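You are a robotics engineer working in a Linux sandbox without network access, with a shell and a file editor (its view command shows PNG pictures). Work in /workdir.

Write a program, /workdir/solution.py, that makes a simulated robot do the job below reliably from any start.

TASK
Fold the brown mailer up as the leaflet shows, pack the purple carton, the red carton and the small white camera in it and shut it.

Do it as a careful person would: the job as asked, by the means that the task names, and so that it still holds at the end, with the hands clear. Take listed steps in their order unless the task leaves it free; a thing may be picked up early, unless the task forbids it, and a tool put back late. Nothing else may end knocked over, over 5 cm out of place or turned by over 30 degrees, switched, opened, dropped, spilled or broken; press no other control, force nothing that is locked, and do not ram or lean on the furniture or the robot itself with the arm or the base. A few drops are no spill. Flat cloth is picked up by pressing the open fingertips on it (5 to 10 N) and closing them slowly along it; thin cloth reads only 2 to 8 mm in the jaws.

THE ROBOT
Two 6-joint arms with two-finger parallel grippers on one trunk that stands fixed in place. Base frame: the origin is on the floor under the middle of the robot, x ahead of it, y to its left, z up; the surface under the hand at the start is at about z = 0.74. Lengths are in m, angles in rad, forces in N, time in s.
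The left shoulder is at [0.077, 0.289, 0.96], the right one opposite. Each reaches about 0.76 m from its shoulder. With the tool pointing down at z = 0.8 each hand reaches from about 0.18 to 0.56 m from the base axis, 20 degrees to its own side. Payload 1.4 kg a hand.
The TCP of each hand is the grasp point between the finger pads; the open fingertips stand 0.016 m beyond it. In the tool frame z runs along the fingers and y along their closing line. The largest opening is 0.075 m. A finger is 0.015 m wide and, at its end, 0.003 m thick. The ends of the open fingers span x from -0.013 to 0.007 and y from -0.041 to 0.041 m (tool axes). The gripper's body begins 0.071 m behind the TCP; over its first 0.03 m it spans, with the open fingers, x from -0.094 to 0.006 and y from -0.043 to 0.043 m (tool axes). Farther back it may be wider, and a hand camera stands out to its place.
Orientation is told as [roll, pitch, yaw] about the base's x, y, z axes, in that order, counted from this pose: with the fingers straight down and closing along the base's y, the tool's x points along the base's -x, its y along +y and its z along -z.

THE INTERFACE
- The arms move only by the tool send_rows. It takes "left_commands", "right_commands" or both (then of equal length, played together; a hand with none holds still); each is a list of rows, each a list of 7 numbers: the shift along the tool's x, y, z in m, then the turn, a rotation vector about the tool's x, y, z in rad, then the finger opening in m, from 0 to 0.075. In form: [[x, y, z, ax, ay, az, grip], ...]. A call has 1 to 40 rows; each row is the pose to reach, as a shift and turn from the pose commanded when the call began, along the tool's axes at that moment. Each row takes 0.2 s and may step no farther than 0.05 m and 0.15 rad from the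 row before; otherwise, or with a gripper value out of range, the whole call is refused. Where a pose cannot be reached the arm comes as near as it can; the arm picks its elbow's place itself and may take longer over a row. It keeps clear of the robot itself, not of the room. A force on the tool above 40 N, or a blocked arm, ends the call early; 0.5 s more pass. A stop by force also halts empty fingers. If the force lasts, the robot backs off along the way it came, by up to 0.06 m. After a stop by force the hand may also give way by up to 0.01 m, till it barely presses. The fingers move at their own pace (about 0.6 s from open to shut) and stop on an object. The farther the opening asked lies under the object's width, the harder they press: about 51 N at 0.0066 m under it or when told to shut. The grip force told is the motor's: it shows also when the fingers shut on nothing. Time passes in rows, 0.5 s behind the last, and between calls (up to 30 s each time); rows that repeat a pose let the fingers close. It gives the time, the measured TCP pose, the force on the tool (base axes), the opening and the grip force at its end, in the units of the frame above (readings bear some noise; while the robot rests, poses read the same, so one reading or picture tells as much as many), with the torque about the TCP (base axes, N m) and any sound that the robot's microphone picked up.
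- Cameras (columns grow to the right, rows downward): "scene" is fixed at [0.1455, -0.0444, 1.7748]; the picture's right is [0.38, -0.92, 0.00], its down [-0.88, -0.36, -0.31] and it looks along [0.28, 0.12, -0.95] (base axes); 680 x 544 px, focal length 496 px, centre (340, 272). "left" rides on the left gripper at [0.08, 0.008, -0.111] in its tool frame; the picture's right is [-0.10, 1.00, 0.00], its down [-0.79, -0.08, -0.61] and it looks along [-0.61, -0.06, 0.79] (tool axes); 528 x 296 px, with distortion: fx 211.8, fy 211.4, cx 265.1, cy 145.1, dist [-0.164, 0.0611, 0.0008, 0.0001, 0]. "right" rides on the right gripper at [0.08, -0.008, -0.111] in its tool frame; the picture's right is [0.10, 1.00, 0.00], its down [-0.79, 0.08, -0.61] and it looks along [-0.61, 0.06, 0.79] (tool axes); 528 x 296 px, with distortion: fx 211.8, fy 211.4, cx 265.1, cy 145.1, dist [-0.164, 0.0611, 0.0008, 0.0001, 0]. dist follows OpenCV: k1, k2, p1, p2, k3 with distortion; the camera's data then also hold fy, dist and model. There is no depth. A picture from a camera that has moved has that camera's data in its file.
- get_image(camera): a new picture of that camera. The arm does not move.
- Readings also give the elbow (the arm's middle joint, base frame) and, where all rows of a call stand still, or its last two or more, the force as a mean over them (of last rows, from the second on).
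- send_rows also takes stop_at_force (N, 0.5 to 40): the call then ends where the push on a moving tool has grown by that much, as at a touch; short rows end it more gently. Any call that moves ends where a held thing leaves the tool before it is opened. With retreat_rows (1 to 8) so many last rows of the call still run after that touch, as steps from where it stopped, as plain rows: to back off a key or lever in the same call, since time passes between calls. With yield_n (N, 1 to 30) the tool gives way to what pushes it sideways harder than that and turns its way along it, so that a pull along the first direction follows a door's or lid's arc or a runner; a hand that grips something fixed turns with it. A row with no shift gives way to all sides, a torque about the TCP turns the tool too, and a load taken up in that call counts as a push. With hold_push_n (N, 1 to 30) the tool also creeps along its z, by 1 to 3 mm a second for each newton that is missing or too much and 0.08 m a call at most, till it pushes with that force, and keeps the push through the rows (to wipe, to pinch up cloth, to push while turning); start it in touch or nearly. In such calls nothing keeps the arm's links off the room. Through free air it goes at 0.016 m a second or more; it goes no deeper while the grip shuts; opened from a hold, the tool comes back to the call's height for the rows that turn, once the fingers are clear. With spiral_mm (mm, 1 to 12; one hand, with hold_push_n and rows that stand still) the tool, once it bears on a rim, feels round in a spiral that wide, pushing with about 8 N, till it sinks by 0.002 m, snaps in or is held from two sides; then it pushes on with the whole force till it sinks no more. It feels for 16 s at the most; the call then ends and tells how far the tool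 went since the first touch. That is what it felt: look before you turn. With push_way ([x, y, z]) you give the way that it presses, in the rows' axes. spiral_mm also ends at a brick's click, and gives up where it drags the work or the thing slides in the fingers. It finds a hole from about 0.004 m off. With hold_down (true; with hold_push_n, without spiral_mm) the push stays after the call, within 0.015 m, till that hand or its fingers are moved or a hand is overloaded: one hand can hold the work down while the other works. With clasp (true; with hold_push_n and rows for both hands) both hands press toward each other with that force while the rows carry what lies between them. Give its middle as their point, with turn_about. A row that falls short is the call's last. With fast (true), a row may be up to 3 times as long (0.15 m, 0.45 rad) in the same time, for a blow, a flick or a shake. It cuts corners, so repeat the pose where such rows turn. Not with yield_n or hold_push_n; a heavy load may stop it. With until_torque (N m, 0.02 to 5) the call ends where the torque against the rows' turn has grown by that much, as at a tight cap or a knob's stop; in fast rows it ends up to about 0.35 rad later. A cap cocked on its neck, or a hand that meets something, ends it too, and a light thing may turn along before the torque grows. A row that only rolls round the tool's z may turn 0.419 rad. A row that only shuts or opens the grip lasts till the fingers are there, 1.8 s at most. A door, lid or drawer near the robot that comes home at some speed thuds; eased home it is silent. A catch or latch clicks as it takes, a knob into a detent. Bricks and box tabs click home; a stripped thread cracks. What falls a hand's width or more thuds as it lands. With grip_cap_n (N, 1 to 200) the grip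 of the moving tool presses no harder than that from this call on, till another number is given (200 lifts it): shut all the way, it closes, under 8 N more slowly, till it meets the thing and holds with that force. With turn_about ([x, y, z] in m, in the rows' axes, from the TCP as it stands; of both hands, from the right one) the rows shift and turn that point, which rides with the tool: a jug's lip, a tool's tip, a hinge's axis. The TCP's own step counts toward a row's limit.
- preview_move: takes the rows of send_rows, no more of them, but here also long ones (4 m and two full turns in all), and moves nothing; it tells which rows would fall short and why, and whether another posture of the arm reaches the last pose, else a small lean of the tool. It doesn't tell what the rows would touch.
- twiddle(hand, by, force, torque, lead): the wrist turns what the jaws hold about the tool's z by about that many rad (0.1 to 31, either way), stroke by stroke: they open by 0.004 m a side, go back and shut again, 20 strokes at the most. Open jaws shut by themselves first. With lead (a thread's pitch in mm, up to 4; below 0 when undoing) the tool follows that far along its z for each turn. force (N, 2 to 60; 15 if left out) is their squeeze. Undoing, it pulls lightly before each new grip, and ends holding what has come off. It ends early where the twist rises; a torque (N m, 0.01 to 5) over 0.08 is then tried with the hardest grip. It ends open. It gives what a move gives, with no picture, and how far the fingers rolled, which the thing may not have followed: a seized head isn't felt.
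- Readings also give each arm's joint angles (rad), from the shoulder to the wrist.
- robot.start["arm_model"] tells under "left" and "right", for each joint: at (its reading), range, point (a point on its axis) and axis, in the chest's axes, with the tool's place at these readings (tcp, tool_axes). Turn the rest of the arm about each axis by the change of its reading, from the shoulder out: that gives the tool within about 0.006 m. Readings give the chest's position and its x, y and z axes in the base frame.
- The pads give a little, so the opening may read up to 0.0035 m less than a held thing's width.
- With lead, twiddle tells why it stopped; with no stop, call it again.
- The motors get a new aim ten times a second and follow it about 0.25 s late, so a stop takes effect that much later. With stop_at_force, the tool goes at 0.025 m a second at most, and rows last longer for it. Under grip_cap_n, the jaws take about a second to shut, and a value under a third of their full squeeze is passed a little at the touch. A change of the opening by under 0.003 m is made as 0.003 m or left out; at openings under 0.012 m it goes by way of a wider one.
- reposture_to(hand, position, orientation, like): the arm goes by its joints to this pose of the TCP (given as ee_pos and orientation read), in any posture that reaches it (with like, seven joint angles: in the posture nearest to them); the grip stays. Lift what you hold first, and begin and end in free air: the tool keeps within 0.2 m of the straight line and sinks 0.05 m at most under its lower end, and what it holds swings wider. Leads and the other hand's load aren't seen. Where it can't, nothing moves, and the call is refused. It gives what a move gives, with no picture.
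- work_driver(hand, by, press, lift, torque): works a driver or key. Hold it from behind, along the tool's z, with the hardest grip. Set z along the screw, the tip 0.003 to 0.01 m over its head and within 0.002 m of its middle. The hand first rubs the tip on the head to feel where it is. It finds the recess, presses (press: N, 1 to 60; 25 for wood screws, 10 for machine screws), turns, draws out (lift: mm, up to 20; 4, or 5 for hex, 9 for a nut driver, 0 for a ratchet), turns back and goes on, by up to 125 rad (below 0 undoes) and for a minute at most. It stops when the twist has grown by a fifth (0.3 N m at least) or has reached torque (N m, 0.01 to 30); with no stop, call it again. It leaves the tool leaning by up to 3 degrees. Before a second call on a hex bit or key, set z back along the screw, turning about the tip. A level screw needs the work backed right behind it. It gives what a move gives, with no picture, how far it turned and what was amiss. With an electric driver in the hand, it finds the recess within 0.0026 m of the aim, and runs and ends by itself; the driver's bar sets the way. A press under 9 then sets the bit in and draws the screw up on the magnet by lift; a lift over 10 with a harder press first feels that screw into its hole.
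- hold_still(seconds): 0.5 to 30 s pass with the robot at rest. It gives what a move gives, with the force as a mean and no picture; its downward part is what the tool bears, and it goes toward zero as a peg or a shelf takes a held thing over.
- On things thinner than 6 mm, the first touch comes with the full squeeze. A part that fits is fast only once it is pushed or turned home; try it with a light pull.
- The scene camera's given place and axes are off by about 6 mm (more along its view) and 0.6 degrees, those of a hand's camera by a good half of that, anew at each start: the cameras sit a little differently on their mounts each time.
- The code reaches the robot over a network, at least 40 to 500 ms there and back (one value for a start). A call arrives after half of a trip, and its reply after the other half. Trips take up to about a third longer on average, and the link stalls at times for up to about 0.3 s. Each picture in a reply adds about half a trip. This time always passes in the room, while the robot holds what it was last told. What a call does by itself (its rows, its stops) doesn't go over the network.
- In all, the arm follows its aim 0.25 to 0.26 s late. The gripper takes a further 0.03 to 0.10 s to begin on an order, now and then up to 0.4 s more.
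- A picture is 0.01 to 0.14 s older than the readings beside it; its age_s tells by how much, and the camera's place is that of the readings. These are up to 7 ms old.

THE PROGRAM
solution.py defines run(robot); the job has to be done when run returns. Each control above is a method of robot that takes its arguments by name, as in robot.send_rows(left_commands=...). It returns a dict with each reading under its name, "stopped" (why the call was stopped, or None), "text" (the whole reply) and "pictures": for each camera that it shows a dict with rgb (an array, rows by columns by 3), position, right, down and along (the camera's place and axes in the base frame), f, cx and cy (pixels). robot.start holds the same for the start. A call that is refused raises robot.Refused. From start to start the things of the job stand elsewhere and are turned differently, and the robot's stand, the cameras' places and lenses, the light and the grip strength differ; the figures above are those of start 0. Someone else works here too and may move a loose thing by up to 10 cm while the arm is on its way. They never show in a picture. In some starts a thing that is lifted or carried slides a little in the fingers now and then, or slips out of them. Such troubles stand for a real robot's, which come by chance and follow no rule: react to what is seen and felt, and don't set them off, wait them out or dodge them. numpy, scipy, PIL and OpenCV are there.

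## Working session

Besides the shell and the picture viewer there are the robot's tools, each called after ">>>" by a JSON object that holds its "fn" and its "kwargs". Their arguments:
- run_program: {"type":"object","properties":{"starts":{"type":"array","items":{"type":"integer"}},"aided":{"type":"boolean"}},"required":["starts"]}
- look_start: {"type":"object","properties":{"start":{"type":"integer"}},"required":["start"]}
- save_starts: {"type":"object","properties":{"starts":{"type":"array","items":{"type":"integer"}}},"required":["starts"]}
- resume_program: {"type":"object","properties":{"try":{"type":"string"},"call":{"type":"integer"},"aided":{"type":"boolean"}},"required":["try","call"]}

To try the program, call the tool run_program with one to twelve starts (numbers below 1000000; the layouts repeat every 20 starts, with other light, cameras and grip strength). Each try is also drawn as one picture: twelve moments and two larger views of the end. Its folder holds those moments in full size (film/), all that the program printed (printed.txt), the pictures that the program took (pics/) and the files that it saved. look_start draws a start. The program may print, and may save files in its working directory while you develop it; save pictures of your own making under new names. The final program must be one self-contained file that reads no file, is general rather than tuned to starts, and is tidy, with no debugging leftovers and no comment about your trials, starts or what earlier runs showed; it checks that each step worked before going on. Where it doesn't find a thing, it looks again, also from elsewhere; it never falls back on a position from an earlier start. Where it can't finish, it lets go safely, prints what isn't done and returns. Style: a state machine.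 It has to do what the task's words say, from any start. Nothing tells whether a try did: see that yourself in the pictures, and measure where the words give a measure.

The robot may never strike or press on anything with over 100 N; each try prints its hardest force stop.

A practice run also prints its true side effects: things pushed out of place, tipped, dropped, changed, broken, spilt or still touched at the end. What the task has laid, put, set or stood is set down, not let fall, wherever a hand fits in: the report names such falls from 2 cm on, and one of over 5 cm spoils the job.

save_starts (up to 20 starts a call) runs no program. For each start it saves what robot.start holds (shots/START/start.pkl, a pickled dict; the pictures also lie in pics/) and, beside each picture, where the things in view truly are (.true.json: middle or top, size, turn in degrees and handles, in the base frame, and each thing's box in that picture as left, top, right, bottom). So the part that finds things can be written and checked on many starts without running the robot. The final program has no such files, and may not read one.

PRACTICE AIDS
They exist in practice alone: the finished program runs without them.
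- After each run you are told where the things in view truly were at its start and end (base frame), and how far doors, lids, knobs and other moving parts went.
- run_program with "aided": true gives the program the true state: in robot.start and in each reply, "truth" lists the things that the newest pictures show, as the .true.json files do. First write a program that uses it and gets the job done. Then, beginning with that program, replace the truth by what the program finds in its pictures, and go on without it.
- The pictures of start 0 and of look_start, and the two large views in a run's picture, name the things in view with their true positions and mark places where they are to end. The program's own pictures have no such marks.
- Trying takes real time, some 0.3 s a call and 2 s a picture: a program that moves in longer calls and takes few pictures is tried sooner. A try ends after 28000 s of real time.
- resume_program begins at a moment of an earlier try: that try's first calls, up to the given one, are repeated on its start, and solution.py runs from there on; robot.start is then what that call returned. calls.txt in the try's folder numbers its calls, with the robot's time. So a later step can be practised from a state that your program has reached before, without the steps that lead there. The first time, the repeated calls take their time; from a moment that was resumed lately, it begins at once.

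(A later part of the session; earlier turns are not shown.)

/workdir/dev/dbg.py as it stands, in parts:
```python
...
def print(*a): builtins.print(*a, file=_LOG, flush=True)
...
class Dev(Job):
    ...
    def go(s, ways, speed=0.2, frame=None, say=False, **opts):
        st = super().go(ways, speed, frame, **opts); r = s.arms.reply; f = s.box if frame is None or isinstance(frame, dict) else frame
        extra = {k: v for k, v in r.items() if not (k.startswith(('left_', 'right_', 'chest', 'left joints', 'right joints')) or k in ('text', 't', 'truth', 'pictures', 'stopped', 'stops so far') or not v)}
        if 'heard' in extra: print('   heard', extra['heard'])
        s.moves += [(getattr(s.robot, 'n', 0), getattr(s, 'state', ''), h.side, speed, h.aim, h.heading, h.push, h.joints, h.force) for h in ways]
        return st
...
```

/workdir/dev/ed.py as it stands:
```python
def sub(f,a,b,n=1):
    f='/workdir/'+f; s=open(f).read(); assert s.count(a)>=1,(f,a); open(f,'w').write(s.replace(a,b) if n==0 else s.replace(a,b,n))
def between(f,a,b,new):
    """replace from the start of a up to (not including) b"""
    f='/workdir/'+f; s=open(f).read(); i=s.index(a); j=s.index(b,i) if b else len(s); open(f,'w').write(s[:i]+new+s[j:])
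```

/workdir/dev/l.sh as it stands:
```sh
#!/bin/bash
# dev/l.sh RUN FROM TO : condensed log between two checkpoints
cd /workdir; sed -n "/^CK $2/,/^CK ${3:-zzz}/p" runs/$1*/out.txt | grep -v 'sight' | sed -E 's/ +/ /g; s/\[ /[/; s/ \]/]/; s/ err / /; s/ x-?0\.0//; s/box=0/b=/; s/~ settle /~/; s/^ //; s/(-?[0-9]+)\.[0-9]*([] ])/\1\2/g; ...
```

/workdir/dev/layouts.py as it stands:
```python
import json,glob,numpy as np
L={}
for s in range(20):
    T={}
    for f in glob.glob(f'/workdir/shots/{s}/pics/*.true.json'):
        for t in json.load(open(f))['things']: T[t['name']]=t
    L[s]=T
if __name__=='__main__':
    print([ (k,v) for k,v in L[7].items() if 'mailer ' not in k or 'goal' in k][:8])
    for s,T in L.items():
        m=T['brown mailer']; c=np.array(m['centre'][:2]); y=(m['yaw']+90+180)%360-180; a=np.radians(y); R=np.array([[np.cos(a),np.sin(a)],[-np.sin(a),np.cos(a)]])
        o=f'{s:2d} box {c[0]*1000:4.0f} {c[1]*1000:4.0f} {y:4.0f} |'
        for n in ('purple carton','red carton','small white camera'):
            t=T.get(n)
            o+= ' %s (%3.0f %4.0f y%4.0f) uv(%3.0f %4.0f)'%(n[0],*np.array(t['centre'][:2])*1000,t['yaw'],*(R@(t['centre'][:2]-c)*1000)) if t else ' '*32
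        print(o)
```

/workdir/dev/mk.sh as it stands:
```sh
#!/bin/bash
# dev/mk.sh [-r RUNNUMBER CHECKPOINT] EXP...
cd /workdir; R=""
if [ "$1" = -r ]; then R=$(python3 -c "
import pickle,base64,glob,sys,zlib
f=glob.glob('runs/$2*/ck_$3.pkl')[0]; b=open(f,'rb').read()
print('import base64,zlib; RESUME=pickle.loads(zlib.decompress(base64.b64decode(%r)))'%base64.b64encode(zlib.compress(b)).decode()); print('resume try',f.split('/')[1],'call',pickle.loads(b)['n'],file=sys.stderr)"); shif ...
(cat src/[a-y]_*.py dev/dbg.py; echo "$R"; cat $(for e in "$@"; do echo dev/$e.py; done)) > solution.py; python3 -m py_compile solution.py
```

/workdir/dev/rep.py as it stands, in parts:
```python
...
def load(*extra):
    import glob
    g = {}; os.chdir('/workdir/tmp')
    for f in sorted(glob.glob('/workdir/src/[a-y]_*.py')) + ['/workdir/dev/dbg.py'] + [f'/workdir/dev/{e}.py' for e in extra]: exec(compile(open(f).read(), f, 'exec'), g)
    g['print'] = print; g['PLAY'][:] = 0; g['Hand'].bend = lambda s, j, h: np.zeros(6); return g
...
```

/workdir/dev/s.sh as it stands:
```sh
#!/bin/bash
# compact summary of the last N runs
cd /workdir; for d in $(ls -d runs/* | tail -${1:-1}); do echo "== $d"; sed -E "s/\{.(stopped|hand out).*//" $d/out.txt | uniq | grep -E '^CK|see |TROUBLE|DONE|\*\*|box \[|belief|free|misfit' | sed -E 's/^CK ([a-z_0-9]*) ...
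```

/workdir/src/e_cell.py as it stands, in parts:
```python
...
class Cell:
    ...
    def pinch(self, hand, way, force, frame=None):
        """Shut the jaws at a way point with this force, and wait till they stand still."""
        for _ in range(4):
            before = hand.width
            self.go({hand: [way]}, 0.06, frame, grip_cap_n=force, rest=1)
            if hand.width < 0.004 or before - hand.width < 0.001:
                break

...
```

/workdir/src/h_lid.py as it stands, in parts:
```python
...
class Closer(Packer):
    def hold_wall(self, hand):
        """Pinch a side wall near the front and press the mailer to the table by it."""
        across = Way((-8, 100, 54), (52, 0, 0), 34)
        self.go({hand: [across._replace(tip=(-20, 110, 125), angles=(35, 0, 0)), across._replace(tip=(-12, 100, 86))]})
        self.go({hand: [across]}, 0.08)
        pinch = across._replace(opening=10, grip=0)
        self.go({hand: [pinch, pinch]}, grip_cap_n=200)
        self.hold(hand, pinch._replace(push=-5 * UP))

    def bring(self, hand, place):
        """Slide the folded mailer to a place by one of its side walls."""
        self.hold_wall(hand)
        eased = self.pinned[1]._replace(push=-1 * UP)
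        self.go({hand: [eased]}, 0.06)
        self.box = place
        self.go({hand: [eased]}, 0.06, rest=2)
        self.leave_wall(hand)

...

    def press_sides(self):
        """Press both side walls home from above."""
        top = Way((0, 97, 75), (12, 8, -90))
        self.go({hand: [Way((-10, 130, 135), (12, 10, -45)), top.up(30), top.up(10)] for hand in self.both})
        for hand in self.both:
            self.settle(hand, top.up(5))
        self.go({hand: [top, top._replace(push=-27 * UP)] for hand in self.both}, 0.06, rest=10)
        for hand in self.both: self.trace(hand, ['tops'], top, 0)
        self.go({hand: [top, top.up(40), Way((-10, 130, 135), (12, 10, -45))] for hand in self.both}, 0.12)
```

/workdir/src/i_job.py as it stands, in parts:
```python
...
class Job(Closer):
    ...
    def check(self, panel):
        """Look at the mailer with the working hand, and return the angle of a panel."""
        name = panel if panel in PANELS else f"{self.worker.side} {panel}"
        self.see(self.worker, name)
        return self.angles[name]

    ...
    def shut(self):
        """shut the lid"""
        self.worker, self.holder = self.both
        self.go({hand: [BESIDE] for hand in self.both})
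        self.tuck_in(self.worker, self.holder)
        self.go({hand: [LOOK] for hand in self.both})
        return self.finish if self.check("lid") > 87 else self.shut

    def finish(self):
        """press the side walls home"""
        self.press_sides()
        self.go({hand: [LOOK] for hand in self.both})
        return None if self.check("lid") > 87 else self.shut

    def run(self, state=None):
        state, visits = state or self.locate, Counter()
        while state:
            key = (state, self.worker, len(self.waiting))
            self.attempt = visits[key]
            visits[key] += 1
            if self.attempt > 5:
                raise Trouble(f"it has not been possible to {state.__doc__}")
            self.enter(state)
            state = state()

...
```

```bash
cd /workdir && grep '^--\|see\|tops' tmp/r.txt | cut -c1-170 | head -24; grep -n "carton" dev/rep.py | cut -c1-260
```

```text
-- fill_l3     box 402 110 z-0 yaw -0 |  | 
  see right {}     box 401 110 z-0 yaw 0 |  | base/purple carton:4 Rtip-/purple carton:9 Rfin-/purple carton:4 Rtip+/purple carton:5
-- fill_l2     box 401 110 z-0 yaw 0 |  | 
  see right {}     box 399 111 z-0 yaw 1 |  | purple carton/red carton:3 base/purple carton:3 Rtip-/red carton:4 Rtip+/red carton:2 Rfin-/red carton:1
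-- fill_l1     box 399 111 z-0 yaw 1 |  | 
  see left {}     box 394 113 z-0 yaw 3 |  | base/small white camera:5 Ltip+/small white camera:2 Lfin+/small white camera:2 Ltip-/small white camera:3 Lfin-/small white 
-- centre_l     box 394 113 z-0 yaw 3 |  | 
  see left {}     box 401 4 z-0 yaw 1 |  | lFE/ltop:3 lBE/ltop:3 Ltip+/louter:9 Lfin+/louter:11 Ltip-/linner:13 Lfin-/linner:13 !Lcam~shelf=4
-- centre_l1     box 401 4 z-0 yaw 1 |  | 
-- shut_l     box 401 4 z-0 yaw 1 |  | 
  see left {'lid': 87}     box 381 -0 z-0 yaw -5 |  | 
-- finish_l     box 381 -0 z-0 yaw -5 |  | 
    tops err [-84.1   5.   -1.3] x0.0 w-0.1 F45     box 302 8 z-0 yaw -2 |  | Ltip-/ltop:44 Rtip-/rtop:44 lBE/linner:4 rBE/rinner:3 Ltip+/ltop:49 Rtip+/rtop:47 !Lj5~Rj5=5
    tops err [-81.4   3.9  -1.6] x0.0 w-0.2 F44     box 302 8 z-0 yaw -2 |  | 
  see left {'lid': 83}     box 340 7 z-0 yaw -4 | lid=83 tuck=95 | lBE/linner:3 rBE/rinner:3 Ltip+/ltop:53 Rtip+/rtop:48 Ltip-/ltop:10 Rtip-/rtop:4 Rtip-/router:3 !Lj5~Rj
-- shut_l1     box 340 7 z-0 yaw -4 |  | 
  see left {'lid': 89}     box 321 10 z-0 yaw -4 |  | Lrail/shelf:5 !Lrail~shelf=0
-- finish_l1     box 321 10 z-0 yaw -4 |  | 
    tops err [-81.6   6.3  -1.4] x0.0 w-0.2 F47     box 244 18 z-0 yaw -2 |  | Ltip-/ltop:48 Rtip-/rtop:46 lBE/linner:3 rBE/rinner:3 Ltip+/ltop:52 Rtip+/rtop:49 !Lj5~Rj5=
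    tops err [-79.2   3.8  -1.6] x0.0 w-0.3 F44     box 244 18 z-0 yaw -2 |  | 
  see left {'lid': 83}     box 277 22 z-0 yaw -8 | lid=83[83..88] tuck=96[91..96] | lBE/linner:3 rBE/rinner:3 Ltip+/ltop:54 Ltip-/ltop:4 Rtip-/rtop:3 Rtip+/rtop:48 front/
-- shut_l2     box 277 22 z-0 yaw -8 |  | 
  see left {'lid': 90}     box 261 30 z-0 yaw -7 |  | Lrail/shelf:17 Lcam/shelf:21 !Lrail~shelf=0 !Lcam~shelf=0 !Lbrk~shelf=3 !Lfin-~shelf=0
-- finish_l2     box 261 30 z-0 yaw -7 |  | 
179:                su['items'] = {n: ((max(T[n]['centre'][0], .485), T[n]['centre'][1], (T[n]['yaw'] + 90) * DEG), sz) for n, sz in (('purple carton', (.075, .048, .016)), ('red carton', (.075, .048, .016)), ('small white camera', (.062, .052, .028)))}
```

```bash
cd /workdir && PYTHONPATH=dev python3 - <<'E'
from ed import *
between('src/h_lid.py','\n    def press_sides',None,'')
between('src/i_job.py','        return self.finish if','    def run(','''        return None if self.check("lid") > 87 else self.shut

''')
sub('src/h_lid.py','    def hold_wall(self, hand):','    def hold_wall(self, hand, force=200):')
sub('src/h_lid.py','self.go({hand: [pinch, pinch]}, grip_cap_n=200)','self.pinch(hand, pinch, force)')
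sub('src/h_lid.py','        self.hold_wall(hand)\n','        self.hold_wall(hand, 20)\n')
E
dev/mk.sh go
```

```text
(no output)
```

>>> {"fn": "run_program", "kwargs": {"starts": [12,15,6,4], "aided": true}}

```text
start 12: the program ran to its end; ended at 826 s after 477 calls; force stops 1, the hardest at 43 N; side effects: co bottle0 tipped; co bottle0 was pushed out of place; picture: runs/071_start12/film.png
truly, at the start (base frame, m): brown mailer middle [0.276, 0.034, 0.741], turned -101.0 degrees; purple carton middle [0.47, -0.195, 0.748], turned -90.0 degrees; brown mailer inside top [0.28, 0.034, 0.743], turned -101.0 degrees; red carton middle [0.577, -0.168, 0.748], turned -112.0 degrees; small white camera middle [0.454, 0.241, 0.754], turned -90.0 degrees; brown mailer left wall top middle [0.31, 0.209, 0.741], turned to 0.0 degrees (shut 90.0, open 0.0); brown mailer left outer wall middle [0.303, 0.171, 0.741], turned to 0.0 degrees (shut 90.0, open 0.0); brown mailer left inner wall middle [0.317, 0.246, 0.741], turned to 0.0 degrees (shut 90.0, open 0.0); brown mailer left back ear middle [0.394, 0.141, 0.741], turned to 0.0 degrees (shut 90.0, open 0.0); folded red t-shirt middle [0.303, -0.358, 0.771], turned -89.0 degrees; travel bottle middle [0.445, -0.386, 0.782], turned -90.0 degrees; folded yellow t-shirt middle [0.301, -0.355, 0.75], turned -91.0 degrees; brown mailer left lid wing middle [0.488, 0.113, 0.741], turned to 0.0 degrees (shut 90.0, open 0.0); brown mailer back wall middle [0.371, 0.016, 0.741], turned to -0.0 degrees (shut 90.0, open 0.0); travel bottle middle [0.503, -0.386, 0.782], turned -65.0 degrees; travel bottle middle [0.445, -0.328, 0.782], turned -65.0 degrees
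truly, at the end (base frame, m): brown mailer right wall top middle [0.394, -0.088, 0.813], turned to 87.3 degrees (shut 90.0, open 0.0); brown mailer left wall top middle [0.396, 0.113, 0.812], turned to 92.4 degrees (shut 90.0, open 0.0); brown mailer right front ear middle [0.359, -0.087, 0.776], turned to 89.5 degrees (shut 90.0, open 0.0); brown mailer right outer wall middle [0.394, -0.091, 0.777], turned to 89.6 degrees (shut 90.0, open 0.0); brown mailer right lid wing middle [0.395, -0.079, 0.784], turned to 91.1 degrees (shut 90.0, open 0.0); brown mailer left outer wall middle [0.396, 0.116, 0.777], turned to 89.6 degrees (shut 90.0, open 0.0); brown mailer left lid wing middle [0.397, 0.105, 0.784], turned to 89.2 degrees (shut 90.0, open 0.0); brown mailer right inner wall middle [0.394, -0.084, 0.778], turned to 92.2 degrees (shut 90.0, open 0.0); brown mailer left inner wall middle [0.396, 0.109, 0.777], turned to 87.0 degrees (shut 90.0, open 0.0); brown mailer lid middle [0.395, 0.012, 0.81], turned to 91.3 degrees (shut 90.0, open 0.0); brown mailer front wall middle [0.333, 0.013, 0.777], turned to 89.4 degrees (shut 90.0, open 0.0); brown mailer tuck flap middle [0.336, 0.013, 0.776], turned to 88.4 degrees (shut 90.0, open 0.0); brown mailer back wall middle [0.456, 0.012, 0.777], turned to 90.9 degrees (shut 90.0, open 0.0); travel bottle middle [0.503, -0.27, 0.782], turned -90.0 degrees; travel bottle middle [0.444, -0.329, 0.782], turned -66.0 degrees; travel bottle middle [0.469, -0.302, 0.754], turned -162.0 degrees
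truly, parts that move: brown mailer left wall top turns from 90 (shut) to 0 (open) degrees: 0 at the start, -0.8 to 98.6 on the way, 92.4 at the end; brown mailer left outer wall turns from 90 (shut) to 0 (open) degrees: 0 at the start, -0.2 to 90.4 on the way, 89.6 at the end; brown mailer left inner wall turns from 90 (shut) to 0 (open) degrees: 0 at the start, 0 to 109.5 on the way, 87 at the end; brown mailer left back ear turns from 90 (shut) to 0 (open) degrees: 0 at the start, 0 to 172 on the way, 89.6 at the end; brown mailer left lid wing turns from 90 (shut) to 0 (open) degrees: 0 at the start, 0 to 172 on the way, 89.2 at the end; brown mailer back wall turns from 90 (shut) to 0 (open) degrees: -0 at the start, -0 to 92.2 on the way, 90.9 at the end; brown mailer right back ear turns from 90 (shut) to 0 (open) degrees: 0 at the start, 0 to 172 on the way, 89.6 at the end; brown mailer right outer wall turns from 90 (shut) to 0 (open) degrees: 0 at the start, 0 to 90.3 on the way, 89.6 at the end
DONE

start 15: the program ran to its end; ended at 706 s after 437 calls; force stops 0; side effects: none; picture: runs/071_start15/film.png
truly, at the start (base frame, m): brown mailer middle [0.322, 0.05, 0.741], turned -83.0 degrees; purple carton middle [0.524, -0.128, 0.748], turned -77.0 degrees; brown mailer inside top [0.326, 0.051, 0.743], turned -83.0 degrees; red carton middle [0.654, -0.136, 0.748], turned -81.0 degrees; small white camera middle [0.489, 0.3, 0.754], turned -80.0 degrees; brown mailer right inner wall middle [0.348, -0.164, 0.741], turned to 0.0 degrees (shut 90.0, open 0.0); brown mailer right wall top middle [0.344, -0.126, 0.741], turned to 0.0 degrees (shut 90.0, open 0.0); brown mailer left outer wall middle [0.306, 0.189, 0.741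], turned to 0.0 degrees (shut 90.0, open 0.0); brown mailer left back ear middle [0.402, 0.189, 0.741], turned to 0.0 degrees (shut 90.0, open 0.0); brown mailer left wall top middle [0.301, 0.227, 0.741], turned to 0.0 degrees (shut 90.0, open 0.0); brown mailer right outer wall middle [0.339, -0.088, 0.741], turned to 0.0 degrees (shut 90.0, open 0.0); travel bottle middle [0.495, -0.22, 0.782], turned -115.0 degrees; brown mailer left inner wall middle [0.297, 0.265, 0.741], turned to 0.0 degrees (shut 90.0, open 0.0); folded red t-shirt middle [0.353, -0.308, 0.771], turned -89.0 degrees; brown mailer right back ear middle [0.433, -0.065, 0.741], turned to 0.0 degrees (shut 90.0, open 0.0); folded yellow t-shirt middle [0.351, -0.305, 0.75], turned -91.0 degrees
truly, at the end (base frame, m): brown mailer middle [0.449, -0.007, 0.741], turned -88.0 degrees; purple carton middle [0.427, -0.03, 0.751], turned -88.0 degrees; red carton middle [0.427, -0.024, 0.767], turned -88.0 degrees; brown mailer right wall top middle [0.452, -0.107, 0.813], turned to 89.7 degrees (shut 90.0, open 0.0); brown mailer left wall top middle [0.446, 0.093, 0.813], turned to 86.6 degrees (shut 90.0, open 0.0); brown mailer right lid wing middle [0.448, -0.099, 0.804], turned to 91.0 degrees (shut 90.0, open 0.0); brown mailer left lid wing middle [0.442, 0.085, 0.804], turned to 89.6 degrees (shut 90.0, open 0.0); travel bottle middle [0.495, -0.22, 0.782], turned -115.0 degrees; brown mailer right front ear middle [0.418, -0.108, 0.776], turned to 89.5 degrees (shut 90.0, open 0.0); brown mailer right outer wall middle [0.452, -0.11, 0.777], turned to 89.6 degrees (shut 90.0, open 0.0); brown mailer left outer wall middle [0.446, 0.096, 0.777], turned to 89.6 degrees (shut 90.0, open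 0.0); brown mailer left inner wall middle [0.446, 0.089, 0.778], turned to 92.8 degrees (shut 90.0, open 0.0); travel bottle middle [0.495, -0.278, 0.782], turned -65.0 degrees; travel bottle middle [0.553, -0.22, 0.782], turned -90.0 degrees; folded red t-shirt middle [0.353, -0.308, 0.771], turned -89.0 degrees; folded yellow t-shirt middle [0.351, -0.305, 0.75], turned -91.0 degrees
truly, parts that move: brown mailer right inner wall turns from 90 (shut) to 0 (open) degrees: 0 at the start, 0 to 100.6 on the way, 89.8 at the end; brown mailer right wall top turns from 90 (shut) to 0 (open) degrees: 0 at the start, -0.8 to 98.9 on the way, 89.7 at the end; brown mailer left outer wall turns from 90 (shut) to 0 (open) degrees: 0 at the start, -0.3 to 90.6 on the way, 89.6 at the end; brown mailer left back ear turns from 90 (shut) to 0 (open) degrees: 0 at the start, 0 to 172 on the way, 89.6 at the end; brown mailer left wall top turns from 90 (shut) to 0 (open) degrees: 0 at the start, -0.5 to 90.8 on the way, 86.6 at the end; brown mailer right outer wall turns from 90 (shut) to 0 (open) degrees: 0 at the start, 0 to 90.4 on the way, 89.6 at the end; brown mailer left inner wall turns from 90 (shut) to 0 (open) degrees: 0 at the start, 0 to 124.3 on the way, 92.8 at the end; brown mailer right back ear turns from 90 (shut) to 0 (open) degrees: 0 at the start, 0 to 172 on the way, 89.6 at the end
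TROUBLE shut the left hand cannot reach [0.515 0.002 1.021]

start 6: the program ran to its end; ended at 68 s after 65 calls; force stops 0; side effects: none; picture: runs/071_start6/film.png
truly, at the start (base frame, m): brown mailer middle [0.33, -0.051, 0.741], turned -88.0 degrees; purple carton middle [0.459, -0.269, 0.748], turned -81.0 degrees; brown mailer inside top [0.334, -0.051, 0.743], turned -88.0 degrees; red carton middle [0.619, -0.279, 0.748], turned -95.0 degrees; small white camera middle [0.496, 0.179, 0.754], turned -86.0 degrees; brown mailer left front ear middle [0.231, 0.073, 0.741], turned to -0.0 degrees (shut 90.0, open 0.0); brown mailer left outer wall middle [0.326, 0.087, 0.741], turned to 0.0 degrees (shut 90.0, open 0.0); brown mailer left wall top middle [0.325, 0.126, 0.741], turned to 0.0 degrees (shut 90.0, open 0.0); brown mailer right wall top middle [0.336, -0.229, 0.741], turned to 0.0 degrees (shut 90.0, open 0.0); brown mailer right inner wall middle [0.337, -0.267, 0.741], turned to 0.0 degrees (shut 90.0, open 0.0); brown mailer left inner wall middle [0.324, 0.165, 0.741], turned to 0.0 degrees (shut 90.0, open 0.0); brown mailer right outer wall middle [0.334, -0.19, 0.741], turned to 0.0 degrees (shut 90.0, open 0.0); brown mailer front wall middle [0.234, -0.054, 0.741], turned to 0.0 degrees (shut 90.0, open 0.0); brown mailer right front ear middle [0.238, -0.182, 0.741], turned to -0.0 degrees (shut 90.0, open 0.0); brown mailer left back ear middle [0.422, 0.079, 0.741], turned to 0.0 degrees (shut 90.0, open 0.0); travel bottle middle [0.445, -0.37, 0.782], turned -115.0 degrees
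truly, at the end (base frame, m): brown mailer middle [0.394, -0.085, 0.742], turned -87.0 degrees; purple carton middle [0.501, -0.28, 0.748], turned -89.0 degrees; brown mailer inside top [0.398, -0.085, 0.743], turned -87.0 degrees; red carton middle [0.619, -0.279, 0.748], turned -95.0 degrees; small white camera middle [0.496, 0.179, 0.754], turned -86.0 degrees; brown mailer left back ear middle [0.482, 0.048, 0.742], turned to 0.2 degrees (shut 90.0, open 0.0); brown mailer right outer wall middle [0.402, -0.224, 0.742], turned to 0.0 degrees (shut 90.0, open 0.0); brown mailer back wall middle [0.491, -0.08, 0.741], turned to -0.0 degrees (shut 90.0, open 0.0); brown mailer right back ear middle [0.497, -0.207, 0.742], turned to 0.1 degrees (shut 90.0, open 0.0); brown mailer left outer wall middle [0.386, 0.053, 0.742], turned to 0.0 degrees (shut 90.0, open 0.0); brown mailer right wall top middle [0.404, -0.263, 0.742], turned to -0.0 degrees (shut 90.0, open 0.0); brown mailer left wall top middle [0.383, 0.092, 0.742], turned to -0.0 degrees (shut 90.0, open 0.0); brown mailer left lid wing middle [0.579, 0.044, 0.742], turned to 0.0 degrees (shut 90.0, open 0.0); brown mailer right front ear middle [0.306, -0.218, 0.742], turned to 0.0 degrees (shut 90.0, open 0.0); brown mailer front wall middle [0.297, -0.091, 0.742], turned to 0.0 degrees (shut 90.0, open 0.0); brown mailer lid middle [0.586, -0.074, 0.742], turned to 0.0 degrees (shut 90.0, open 0.0)
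truly, parts that move: brown mailer left front ear turns from 90 (shut) to 0 (open) degrees: -0 at the start, -0 to 0.1 on the way, 0.1 at the end; brown mailer left outer wall turns from 90 (shut) to 0 (open) degrees: 0 at the start, 0 to 0.1 on the way, 0 at the end; brown mailer left wall top turns from 90 (shut) to 0 (open) degrees: 0 at the start, 0 to 0 on the way, -0 at the end; brown mailer right wall top turns from 90 (shut) to 0 (open) degrees: 0 at the start, 0 to 0 on the way, -0 at the end; brown mailer right inner wall turns from 90 (shut) to 0 (open) degrees: 0 at the start, 0 to 0 on the way, 0 at the end; brown mailer left inner wall turns from 90 (shut) to 0 (open) degrees: 0 at the start, 0 to 0 on the way, -0 at the end; brown mailer right outer wall turns from 90 (shut) to 0 (open) degrees: 0 at the start, 0 to 0.1 on the way, 0 at the end; brown mailer front wall turns from 90 (shut) to 0 (open) degrees: 0 at the start, 0 to 0 on the way, 0 at the end
TROUBLE square it has not been possible to draw the flat mailer to where both hands can work on it

start 4: the program ran to its end; ended at 421 s after 277 calls; force stops 0; side effects: mailer right front ear is still touched; mailer right back ear is still touched; mailer left side is still touched; mailer lid is still touched; mailer right dust is still touched; mailer left roll is still touched; picture: runs/071_start4/film.png
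truly, at the start (base frame, m): brown mailer middle [0.253, 0.078, 0.741], turned -94.0 degrees; purple carton middle [0.454, -0.128, 0.748], turned -73.0 degrees; brown mailer inside top [0.257, 0.078, 0.743], turned -94.0 degrees; red carton middle [0.616, -0.132, 0.748], turned -89.0 degrees; small white camera middle [0.466, 0.305, 0.754], turned -89.0 degrees; brown mailer left back ear middle [0.357, 0.199, 0.741], turned to 0.0 degrees (shut 90.0, open 0.0); brown mailer right back ear middle [0.339, -0.056, 0.741], turned to 0.0 degrees (shut 90.0, open 0.0); brown mailer left outer wall middle [0.262, 0.217, 0.741], turned to 0.0 degrees (shut 90.0, open 0.0); brown mailer right wall top middle [0.24, -0.099, 0.741], turned to 0.0 degrees (shut 90.0, open 0.0); brown mailer right outer wall middle [0.243, -0.06, 0.741], turned to 0.0 degrees (shut 90.0, open 0.0); brown mailer left wall top middle [0.265, 0.256, 0.741], turned to 0.0 degrees (shut 90.0, open 0.0); brown mailer right inner wall middle [0.238, -0.137, 0.741], turned to 0.0 degrees (shut 90.0, open 0.0); brown mailer left inner wall middle [0.268, 0.294, 0.741], turned to 0.0 degrees (shut 90.0, open 0.0); brown mailer left lid wing middle [0.453, 0.183, 0.741], turned to 0.0 degrees (shut 90.0, open 0.0); brown mailer right lid wing middle [0.437, -0.053, 0.741], turned to 0.0 degrees (shut 90.0, open 0.0); travel bottle middle [0.445, -0.22, 0.782], turned -115.0 degrees
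truly, at the end (base frame, m): brown mailer middle [0.402, 0.068, 0.741], turned -94.0 degrees; purple carton middle [0.487, -0.153, 0.748], turned -90.0 degrees; brown mailer inside top [0.406, 0.068, 0.743], turned -94.0 degrees; red carton middle [0.616, -0.132, 0.748], turned -89.0 degrees; small white camera middle [0.495, 0.305, 0.754], turned -90.0 degrees; brown mailer left inner wall middle [0.409, 0.163, 0.78], turned to 107.5 degrees (shut 90.0, open 0.0); brown mailer left outer wall middle [0.41, 0.171, 0.777], turned to 89.7 degrees (shut 90.0, open 0.0); brown mailer left back ear middle [0.443, 0.165, 0.775], turned to 89.6 degrees (shut 90.0, open 0.0); brown mailer right front ear middle [0.362, -0.029, 0.775], turned to 90.7 degrees (shut 90.0, open 0.0); brown mailer right back ear middle [0.428, -0.034, 0.775], turned to 90.6 degrees (shut 90.0, open 0.0); brown mailer left wall top middle [0.41, 0.168, 0.814], turned to 70.1 degrees (shut 90.0, open 0.0); brown mailer left front ear middle [0.377, 0.17, 0.775], turned to 89.6 degrees (shut 90.0, open 0.0); brown mailer right outer wall middle [0.392, -0.071, 0.742], turned to 0.5 degrees (shut 90.0, open 0.0); brown mailer right wall top middle [0.389, -0.109, 0.742], turned to -0.2 degrees (shut 90.0, open 0.0); brown mailer back wall middle [0.463, 0.063, 0.777], turned to 90.5 degrees (shut 90.0, open 0.0); brown mailer front wall middle [0.342, 0.073, 0.777], turned to 91.2 degrees (shut 90.0, open 0.0)
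truly, parts that move: brown mailer left back ear turns from 90 (shut) to 0 (open) degrees: 0 at the start, 0 to 172 on the way, 89.6 at the end; brown mailer right back ear turns from 90 (shut) to 0 (open) degrees: 0 at the start, 0 to 172 on the way, 90.6 at the end; brown mailer left outer wall turns from 90 (shut) to 0 (open) degrees: 0 at the start, -0.4 to 90.5 on the way, 89.7 at the end; brown mailer right wall top turns from 90 (shut) to 0 (open) degrees: 0 at the start, -2.4 to 0.3 on the way, -0.2 at the end; brown mailer right outer wall turns from 90 (shut) to 0 (open) degrees: 0 at the start, 0 to 0.5 on the way, 0.5 at the end; brown mailer left wall top turns from 90 (shut) to 0 (open) degrees: 0 at the start, -1.4 to 71.6 on the way, 70.1 at the end; brown mailer right inner wall turns from 90 (shut) to 0 (open) degrees: 0 at the start, 0 to 29.8 on the way, 10.1 at the end; brown mailer left inner wall turns from 90 (shut) to 0 (open) degrees: 0 at the start, 0 to 110.8 on the way, 107.5 at the end
TROUBLE side_over the tabs of the left side do not click in
```

```bash
cd /workdir; dev/s.sh 4 | cut -c1-1500; dev/l.sh 071_start6 square_ | cut -c1-1500
```

```text
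== runs/071_start12
locate_@0  . free 277.0 307.0  box [0.2827 0.029 ] -12.027905607113633 true [0.276, 0.034, 0.741] -11.0 place [0.4085 0.014 ] -12.999999999999998 square_@8 square_1@26 square_2@36 survey_@39  . misfit [1, 1, 1, 0, 1, 2, 0, 2, 2, 1, 1, 1] off 10.7  belief err [ 3.6362 -10.7708 -2.5045] crease_side_r@60 (inner: 0) front_wall_r@87 (front: 78) front_ear_r@120 (front ear: 92) make_room_r@133 make_room_r1@142 back_ear_r@146 (back ear: 99) change_hands_r@167 () crease_side_l@173 (inner: 13) front_ear_l@188 (front ear: 92) make_room_l@203 back_ear_l@205 (back ear: 100) back_wall_l@226 () (back: 92) clamp_l@250 (front: 91, back: 92, front ear: 92, back ear: 89) side_up_r@266 side_over_r@275  ** STOP stopped in row 18 (hand): the held thing the tool; the commanded pose is now the measured one () side_up_l@295 side_over_l@304  ** STOP stopped in row 2 (hand): the force on the tool passed its limit at 43 N (the readings are from after the  () move_out_r@324 () wing_r@330 () (wing: 98) wing_l@357 () (wing: 99) fill_r3@381 () fill_r2@395 () fill_r1@420 () centre_r@434 () centre_r1@447 shut_r@447  free* flap=105 lid=67 front=89 box=0.398,0.014,-90.0 (lid: 91) DONE 
== runs/071_start15
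locate_@0  . free 309.0 275.0  box [0.3359 0.049 ] 6.1789568820772915 true [0.322, 0.05, 0.741] 7.0 place [0.402 0.066] 0.0 square_@8 square_1@22 survey_@25  . misfit [0, 2, 1, 1, 1, 3, 1, 1, 1, 2, 1, 2] off 10.0  belief err [12.261 -5.8818 -0.6625] crease_side_l@46 (inner: 14) front_wall_l@61 (front: 78) front_ear_l@89 (front ear: 92) make_room_l@102 back_ear_l@104 (back ear: 99) change_hands_l@125 () crease_side_r@131 (inner: 12) front_ear_r@146 (front ear: 92) make_room_r@160 make_room_r1@169 back_ear_r@173 (back ear: 99) back_wall_r@194 () (back: 92) clamp_r@219 (front: 92, back: 92, front ear: 92, back ear: 99) side_up_l@237 side_over_l@246  ** STOP stopped in row 19 (hand): the held thing the tool; the commanded pose is now the measured one () side_up_r@266 side_over_r@275  ** STOP stopped in row 18 (hand): the held thing the tool; the commanded pose is now the measured one () move_out_l@295 () wing_l@301 () (wing: 98) wing_r@325 () (wing: 98) fill_l3@351 () fill_l2@365 () fill_l1@379 () centre_l@393 () centre_l1@406 shut_l@406  free* flap=105 lid=67 front=90 (lid: 80) shut_l1@436 TROUBLE shut the hand cannot reach [0.515 0.002 1.021] 
== runs/071_start4
locate_@0  . free 281.0 299.0  box [0.258 0.0765] -3.200012107948731 true [0.253, 0.078, 0.741] -4.0 place [0.402 0.0675] 0.0 square_@8 square_1@22 survey_@25  . misfit [1, 2, 2, 1, 2, 2, 2, 2, 2, 1, 1, 1] off 10.1  belief err [3.2588 5.9895 0.5622] crease_side_l@46 (inner: 13) front_wall_l@61 (front: 79) front_ear_l@89 (front ear: 92) make_room_l@102 back_ear_l@104 (back ear: 98) change_hands_l@125 () crease_side_r@131 (inner: 10) front_ear_r@149 (front ear: 92) make_room_r@163 make_room_r1@172 back_ear_r@176 (back ear: 98) back_wall_r@197  ** STOP stopped in row 9 (hand): the held thing the tool; the commanded pose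 is now the measured one () (back: 92) clamp_r@223 (front: 92, back: 91, front ear: 92, back ear: 98) side_up_l@241 side_over_l@250  ** STOP stopped in row 19 (hand): the held thing the tool; the commanded pose is now the measured one  ** STOP stopped in row 19 (hand): the held thing the tool; the commanded pose is now the measured one  ** STOP stopped in row 18 (hand): the held thing the tool; the commanded pose is now the measured one TROUBLE side_over the tabs of the side do not click in 
== runs/071_start6
locate_@0  . free 265.0 325.0  box [ 0.3255 -0.0562] 0.10998044865791845 true [0.33, -0.051, 0.741] 2.0 place [ 0.407 -0.0812] -9.999999999999998 square_@8 square_1@24 square_2@27 square_3@41 square_4@44 square_5@62 TROUBLE square it has not been possible to draw the flat mailer to where both hands can work on it box=0.394,-0.085,-87.0
CK square_ 8 t=6|. square [80 -24 -10]
square_1 24 t=26|. square [36 -1 -5]
square_2 27 t=28|. square [35 2 -5]
square_3 41 t=44|. square [27 3 -8]
square_4 44 t=45|. square [26 6 -8]
square_5 62 t=66|. square [19 6 -11]|TROUBLE square it has not been possible to draw the flat mailer to where both hands can work on it b=.394,-0.085,-87.0
```

```bash
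cd /workdir && dev/l.sh 071_start15 centre_ | cut -c1-2200; echo; dev/l.sh 071_start4 side_up_ | cut -c1-2200
```

```text
CK centre_l 393 t=632|see left {} lT=87 linner=93 b=.393,0.008,-89.0
centre_l1 406 t=651
shut_l 406 t=651|pinch [-1 -0 -2] w2 F1 lid=2 back=90|1 [-1 2 -2] w2 F6 flap=17 lid=6 b=.394,0.008,-89.0|2 [-2 1 -3] w2 F4 flap=36 lid=8 b=.395,0.009,-89.0|3 [-0 1 -3] w2 F6 flap=58 lid=6 b=.395,0.009,-90.0|4 [-0 1 -4] w2 F6 flap=75|5 [0 0 3] x0 w28 F5 flap=76 lid=9 b=.395,0.01,-90.0|5 [1 0 -1] x0 w0 F-0|6 [0 2 1] x0 w38 F5 flap=92 lid=14 back=91|6 [-0 -0 -0] x0 w0 F0|7 [5 3 3] x0 w38 F1 flap=104 lid=19|7 [1 0 -1] x0 w0 F2|8 [4 2 4] x0 w38 F2 flap=113 lid=28|8 [0 0 -1] x0 w0 F3|9 [4 2 -2] x-0 w38 F2 flap=127 lid=34|9 [1 0 -1] x0 w0 F3|10 [4 2 -1] x-0 w38 F2 flap=132 lid=43|10 [0 0 -1] x0 w0 F3|11 [-0 4 -6] x-0 w0 F1 flap=126 lid=50 b=.395,0.009,-90.0|11 [-0 0 -2] x-0 w0 F3|12 [0 4 -4] x-0 w0 F2 flap=121 lid=57|12 [1 0 -0] x-0 w0 F2|13 [-0 4 -4] x-0 w0 F0 flap=117 lid=65|13 [0 0 -2] x-0 w0 F3|in*|free* flap=105 lid=67 front=90|70 [-11 5 -18] w0 F4 lid=87 flap=93 front=89 b=.394,0.009,-91.0|77 [-10 6 -15] w0 F4 lid=90 flap=89|84 [-7 5 -9] w0 F8 lid=91 flap=88|92 [-6 3 -1] w0 F10|home*|>> box jumped [36 -17 0] call 430 [-75 -30 102] [ -2 46 137]|end* flap=98 lid=80 back=90 b=.43,-0.008,-91.0|>> box jumped [19 1 6] call 431 [-54 149 132] [-55 150 134]|see left {'lid': 80} b=.449,-0.007,-88.0
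shut_l1 436 t=704|TROUBLE shut the left hand cannot reach [0 0 1] 

CK side_up_l 241 t=349|25 [-2 -0 -0] x0 w50 F-1 linner=17 lT=3 louter=4|51 [-0 0 0] x0 w40 F-1 linner=27 lT=9 louter=14|78 [-1 -1 1] x-0 w30 F-2 linner=28 lT=10 louter=39|105 [-1 -2 2] x-0 w21 F0 linner=27 lT=9 louter=65|lifted linner=15 lT=1 louter=28 b=.398,0.069,-93.0
side_over_l 250 t=363|5 [-3 -2 -0] x-0 w24 F7 lT=20 linner=28 louter=90 lFE=95|6 [-4 -2 -3] x-0 w24 F6 lT=50 lFE=96|7 [-4 1 -0] x-0 w24 F12 lT=64 linner=29|8 [-7 2 0] x-0 w50 F6 linner=30 lFE=94|9 [-8 -2 -3] x-1 w50 F4 linner=56 rFE=91 lFE=95 rBE=91 front=91|10 [-7 -3 -1] x-1 w47 F2 linner=72 lFE=93 back=90|11 [-7 -0 -2] x-1 w31 F2 linner=92 lFE=92 lT=65 lBE=96 b=.399,0.069,-93.0|12 [-9 0 -5] x-1 w13 F2 linner=111 lBE=90 rFE=90 lFE=90 lT=66 b=.4,0.068,-94.0|rolled*|pressed [-13 1 -8] w16 F26 linner=103 rBE=90 lT=72|** STOP stopped in row 19 (left hand): the held thing left the tool|swept [-11 1 -5] w11 F28 linner=108 rFE=91 rBE=91 lT=70 b=.401,0.068,-94.0|home [-14 2 -10] w14 F28 linner=107|pressed [-12 2 -10] w14 F26|** STOP stopped in row 19 (left hand): the held thing left the tool|swept [-10 2 -6] w11 F25 linner=108 b=.402,0.068,-94.0|home [-11 2 -7] w13 F26|pressed [-13 3 -11] w14 F29|** STOP stopped in row 18 (left hand): the held thing left the tool|swept [-10 2 -7] w11 F25 rFE=90 rBE=90|home [-9 1 -6] w14 F26 rFE=91 rBE=91|TROUBLE side_over the tabs of the left side do not click in 
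```

```bash
cd /workdir && dev/l.sh 071_start12 make_room_r back_ear_r | cut -c1-700; dev/l.sh 071_start12 fill_r3 centre | cut -c1-1200; for r in 12 15; do grep -h -A22 'CK side_over' runs/071_start$r/out.txt | grep 'pressed\|swept\|home\|heard\| 12.0' | sed -E 's/ +/ /g; s/box=.*//' | paste -sd'|'; done; python3 - <<'E'
import pickle
m,L=pickle.load(open('/workdir/runs/071_start12/looks.pkl','rb'))
import json,glob
print(sorted(glob.glob('/workdir/runs/071_start12/pics/*'))[-3:], len(L))
for i,l in enumerate(L):
    if l['state'] in('make_room','fill') and l['cam']=='right': print(i,l['n'],l['state'],l['tag'],l['names'],end='; ')
E
ls runs/071_start12/film | head -30 | paste -sd' '; cat dev/mont.py | head -30
```

```text
CK make_room_r 133 t=250|found purple carton [0.471, -0.206, 0] -90|. purple carton inner edge 180.2|found purple carton [0.471, -0.206, 0] -90 
make_room_r1 142 t=263|found purple carton [0.47, -0.219, 0] -91|. purple carton inner edge 193.1|found red carton [0.627, -0.186, 0] -122|. red carton inner edge 999.0
back_ear_r 146 t=266
CK fill_r3 381 t=662|found purple carton [0.47, -0.219, 0] -91|found purple carton [0.47, -0.219, 0] -91|at [56 231 0] w71 F0|shut [57 231 -1] w46 F0|held [32 -0 0] True|over [-0 -0 46] w46 F-0 back=89 lid=-1|down [-1 1 8] w46 F9|see right {} rW=91 b=.42,0.013,-92.0
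fill_r2 395 t=687|found red carton [0.627, -0.186, 0] -122|found red carton [0.627, -0.186, 0] -122|at [212 191 0] w71 F1|shut [216 191 1] w49 F1|held [31 9 -16] False|down [-3 0 -1] w49 F6|found red carton [0.472, -0.177, 0] -82|found red carton [0.472, -0.177, 0] -82|at [57 188 -0] w69 F0|shut [60 186 0] w46 F1|held [32 -0 0] True|over [0 1 29] w46 F1|down [-1 1 1] w46 F9 b=.42,0.014,-92.0|see right {} b=.42,0.013,-92.0
fill_r1 420 t=729|found small white camera [0.539, 0.231, 0] -100|found small white camera [0.539, 0.231, 0] -100|at [111 221 0] w72 F0|shut [110 221 -0] w51 F1|held [32 -0 0] True|over [-3 2 37] w51 F0 lW=95|down [-3 2 0] w51 F7 lW=94|see left {} lW=89 b=.42,0.014,-92.0
centre_r 434 t=754
 12.0 err [-7.2 -2.9 -2.2] x-0.8 w15.3 F1 rinner=107 lFE=92 rFE=90 rT=69 lBE=92 | pressed err [-12. -0.5 -6.3] x0.0 w15.3 F26 rT=70| heard click, click| swept err [-11.9 0.1 -6.8] x0.0 w12.0 F20 rinner=99 rT=80 | home err [-13.2 -0.6 -8.2] x0.0 w14.5 F22 rinner=98 rT=82| 12.0 err [-13.6 -9.3 1.7] x-2.0 w21.1 F11 rinner=91 linner=76 louter=89 lFE=90 lT=90 lBE=90 | pressed err [-16.9 -2.9 -1.1] x0.0 w19.5 F35 linner=83 lT=85 | heard click, click| swept err [-18.3 1.1 -8.6] x0.0 w11.1 F24 rinner=92 linner=86 louter=90 lT=94 | home err [-22.2 1.7 -13.5] x0.0 w13.7 F32 
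 12.0 err [-12.3 -1. -5.8] x-1.9 w14.8 F3 louter=90 linner=124 lFE=90 lBE=90 lT=49 | pressed err [-18.1 3.5 -8.1] x0.0 w14.3 F30 linner=113 lT=61 | swept err [-14.2 2.4 -6.3] x0.0 w12.0 F23 linner=97 lT=82 | home err [-16.2 2.3 -8.8] x0.0 w14.6 F24 linner=94 lT=86| 12.0 err [-10.6 -5.6 1.9] x-2.0 w19.2 F5 rinner=87 rT=81 | pressed err [-12.3 1. -7.2] x0.0 w16.1 F28 rinner=101 rT=72 | swept err [-11.4 1.8 -6.6] x0.0 w12.0 F20 rinner=90 rT=89 | home err [-14.1 2.6 -11. ] x0.0 w14.3 F26 lT=90
['/workdir/runs/071_start12/pics/525_left.png', '/workdir/runs/071_start12/pics/528_left.json', '/workdir/runs/071_start12/pics/528_left.png'] 68
27 135 make_room find ('purple carton',); 28 137 make_room find ('purple carton',); 29 144 make_room find ('purple carton',); 30 146 make_room find ('red carton',); 54 384 fill find ('purple carton',); 55 386 fill find ('purple carton',); 56 395 fill A (); 57 398 fill find ('red carton',); 58 400 fill find ('red carton',); 59 409 fill find ('red carton',); 60 411 fill find ('red carton',); 61 420 fill A (); 00_0s.png 01_34s.png 02_60s.png 03_103s.png 04_150s.png 05_199s.png 06_281s.png 07_351s.png 08_483s.png 09_664s.png 10_738s.png 11_826s.png
import sys,cv2,glob,numpy as np,os
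# usage: mont.py run scale cols [crop x0,y0,x1,y1 | -] names...
run=sys.argv[1]
d=sorted(glob.glob('/workdir/runs/*'))[-1] if run=='last' else glob.glob('/workdir/runs/%s*'%run)[0]
sc=float(sys.argv[2]); cols=int(sys.argv[3]); crop=None if sys.argv[4]=='-' else list(map(int,sys.argv[4].split(',')))
fs=[]
for n in sys.argv[5:]:
    if ':' in n:
        cam,sl=n.split(':',1); al=sorted(glob.glob(d+'/pics/*_%s.png'%cam)) if cam!='film' else sorted(glob.glob(d+'/film/*.png'))
        if ',' in sl or ':' not in sl: fs+=[al[int(i)] for i in sl.split(',') if i]
        else: fs+=al[slice(*[int(x) if x else None for x in sl.split(':')])]
    else: fs+=sorted(glob.glob(d+'/pics/%s*.png'%n))
ims=[]
for f in fs:
    im=cv2.imread(f)
    if crop and im.shape[0]>400: im=im[crop[1]:crop[3],crop[0]:crop[2]]
    im=(255*(im/255.)**0.8).astype(np.uint8)
    ims.append((f,im))
W=int(ims[0][1].shape[1]*sc); out=[]
for f,im in ims:
    im=cv2.resize(im,(W,int(im.shape[0]*W/im.shape[1])),interpolation=cv2.INTER_CUBIC if W>im.shape[1] else cv2.INTER_AREA)
    cv2.putText(im,os.path.basename(f)[:-4],(4,14),0,0.45,(0,255,255),1); out.append(im)
rows=[]
for i in range(0,len(out),cols):
    r=out[i:i+cols]; H=max(x.shape[0] for x in r)
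    r=[np.pad(x,((0,H-x.shape[0]),(0,0),(0,0))) for x in r]+[np.zeros((H,W,3),np.uint8)]*(cols-len(r))
    rows.append(np.hstack(r))
cv2.imwrite('/workdir/tmp/a.png',np.vstack(rows))
```

```bash
cd /workdir && cat > dev/lk.py <<'E'
import sys,glob,pickle,cv2,numpy as np
# usage: lk.py scale cols RUN:i,j,k ...  (indices of looks)
sc,cols=float(sys.argv[1]),int(sys.argv[2]); out=[]
for a in sys.argv[3:]:
    r,ix=a.split(':'); d=glob.glob('/workdir/runs/%s*'%r)[0] if '_' not in r else '/workdir/runs/'+r
    P=[p for p in sorted(glob.glob(d+'/pics/*.png'),key=lambda p:int(p.split('/')[-1].split('_')[0])) if '/000_' not in p]
    for i in ix.split(','):
        im=cv2.imread(P[int(i)]) if i[0]!='f' else cv2.imread(sorted(glob.glob(d+'/film/*.png'))[int(i[1:])])
        im=(255*(im/255.)**.8).astype(np.uint8); im=cv2.resize(im,(int(528*sc),int(296*sc)),interpolation=cv2.INTER_AREA if sc<1 else cv2.INTER_CUBIC)
        cv2.putText(im,r[-2:]+':'+i,(4,12),0,.4,(0,255,255),1); out.append(im)
out+=[out[0]*0]*(-len(out)%cols)
cv2.imwrite('/workdir/tmp/a.png',np.vstack([np.hstack(out[i:i+cols]) for i in range(0,len(out),cols)]))
E
python3 dev/lk.py .8 3 071_start12:27,28,54,55,57,58 071_start6:2,4,-2; python3 dev/layouts.py | cut -c1-170
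```

```text
[('brown mailer', {'name': 'brown mailer', 'centre': [0.314, -0.009, 0.741], 'size': [0.206, 0.123, 0.003], 'yaw': -104.0, 'tilt': 0, 'foot_top_z': [0.74, 0.743], 'box': 
 0 box  294   17   -2 | p (467 -181 y-108) uv(180 -192) r (598 -184 y -71) uv(311 -190) s (474  261 y -71) uv(171  250)
 1 box  402  128    4 | p (520  -95 y -90) uv(102 -231) r (621  -86 y -74) uv(204 -229) s (539  371 y-100) uv(154  233)
 2 box  278   34   -6 | p (461 -183 y -97) uv(205 -197) r (568 -168 y-104) uv(310 -171) s (470  239 y -75) uv(170  224)
 3 box  386  123   -2 | p (508  -96 y -94) uv(130 -215) r (643  -93 y -97) uv(264 -207) s (534  343 y -89) uv(140  225)
 4 box  253   78   -4 | p (454 -128 y -73) uv(215 -191) r (616 -132 y -89) uv(377 -184) s (466  305 y -89) uv(197  241)
 5 box  325  -16    7 | p (483 -228 y-103) uv(131 -230) r (621 -241 y -83) uv(266 -259) s (533  232 y -87) uv(237  221)
 6 box  330  -51    2 | p (459 -269 y -81) uv(121 -222) r (619 -279 y -95) uv(281 -238) s (496  179 y -86) uv(174  224)
 7 box  314   -9  -14 | p (520 -245 y -90) uv(257 -179) r (638 -212 y -94) uv(363 -119) s (527  215 y -93) uv(152  269)
 8 box  334   50    0 | p (536 -157 y -86) uv(202 -207) r (661 -133 y-118) uv(327 -183) s (477  287 y -95) uv(143  237)
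 9 box  437  -40    6 | p (578 -237 y -86) uv(120 -211) r (672 -231 y -88) uv(214 -215) s (602  203 y -58) uv(189  224)
10 box  421   22   -1 | p (520 -195 y -90) uv(103 -215) r (671 -187 y -92) uv(254 -205) s (561  281 y -73) uv(135  261)
11 box  369    2   -2 | p (495 -225 y -86) uv(134 -222) r (634 -232 y-119) uv(273 -225) s (483  225 y -85) uv(106  227)
12 box  276   34  -11 | p (470 -195 y -90) uv(234 -188) r (577 -168 y-112) uv(334 -141) s (454  241 y -90) uv(135  237)
13 box  321    4   -3 | p (470 -195 y -90) uv(159 -191) r (610 -164 y -67) uv(297 -153) s (448  221 y -95) uv(115  223)
14 box  259   11    2 | p (479 -221 y-106) uv(212 -240) r (624 -238 y-109) uv(356 -262) s (429  212 y -75) uv(177  195)
15 box  322   50    7 | p (524 -128 y -77) uv(179 -201) r (654 -136 y -81) uv(307 -225) s (489  300 y -80) uv(196  228)
16 box  357   79   -1 | p (481 -140 y -76) uv(128 -217) r (599 -141 y -76) uv(246 -216) s (500  323 y -99) uv(139  246)
17 box  340   60   -9 | p (474 -170 y -87) uv(168 -206) r (587 -169 y -86) uv(280 -188) s (489  290 y-110) uv(111  250)
18 box  331   48  -13 | p (534 -193 y -85) uv(252 -189) r (655 -176 y -56) uv(366 -145) s (554  250 y-124) uv(172  247)
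19 box  269   58   17 | p (475 -112 y -65) uv(147 -223) r (609 -111 y -96) uv(276 -261) s (472  323 y -99) uv(272  194)
```

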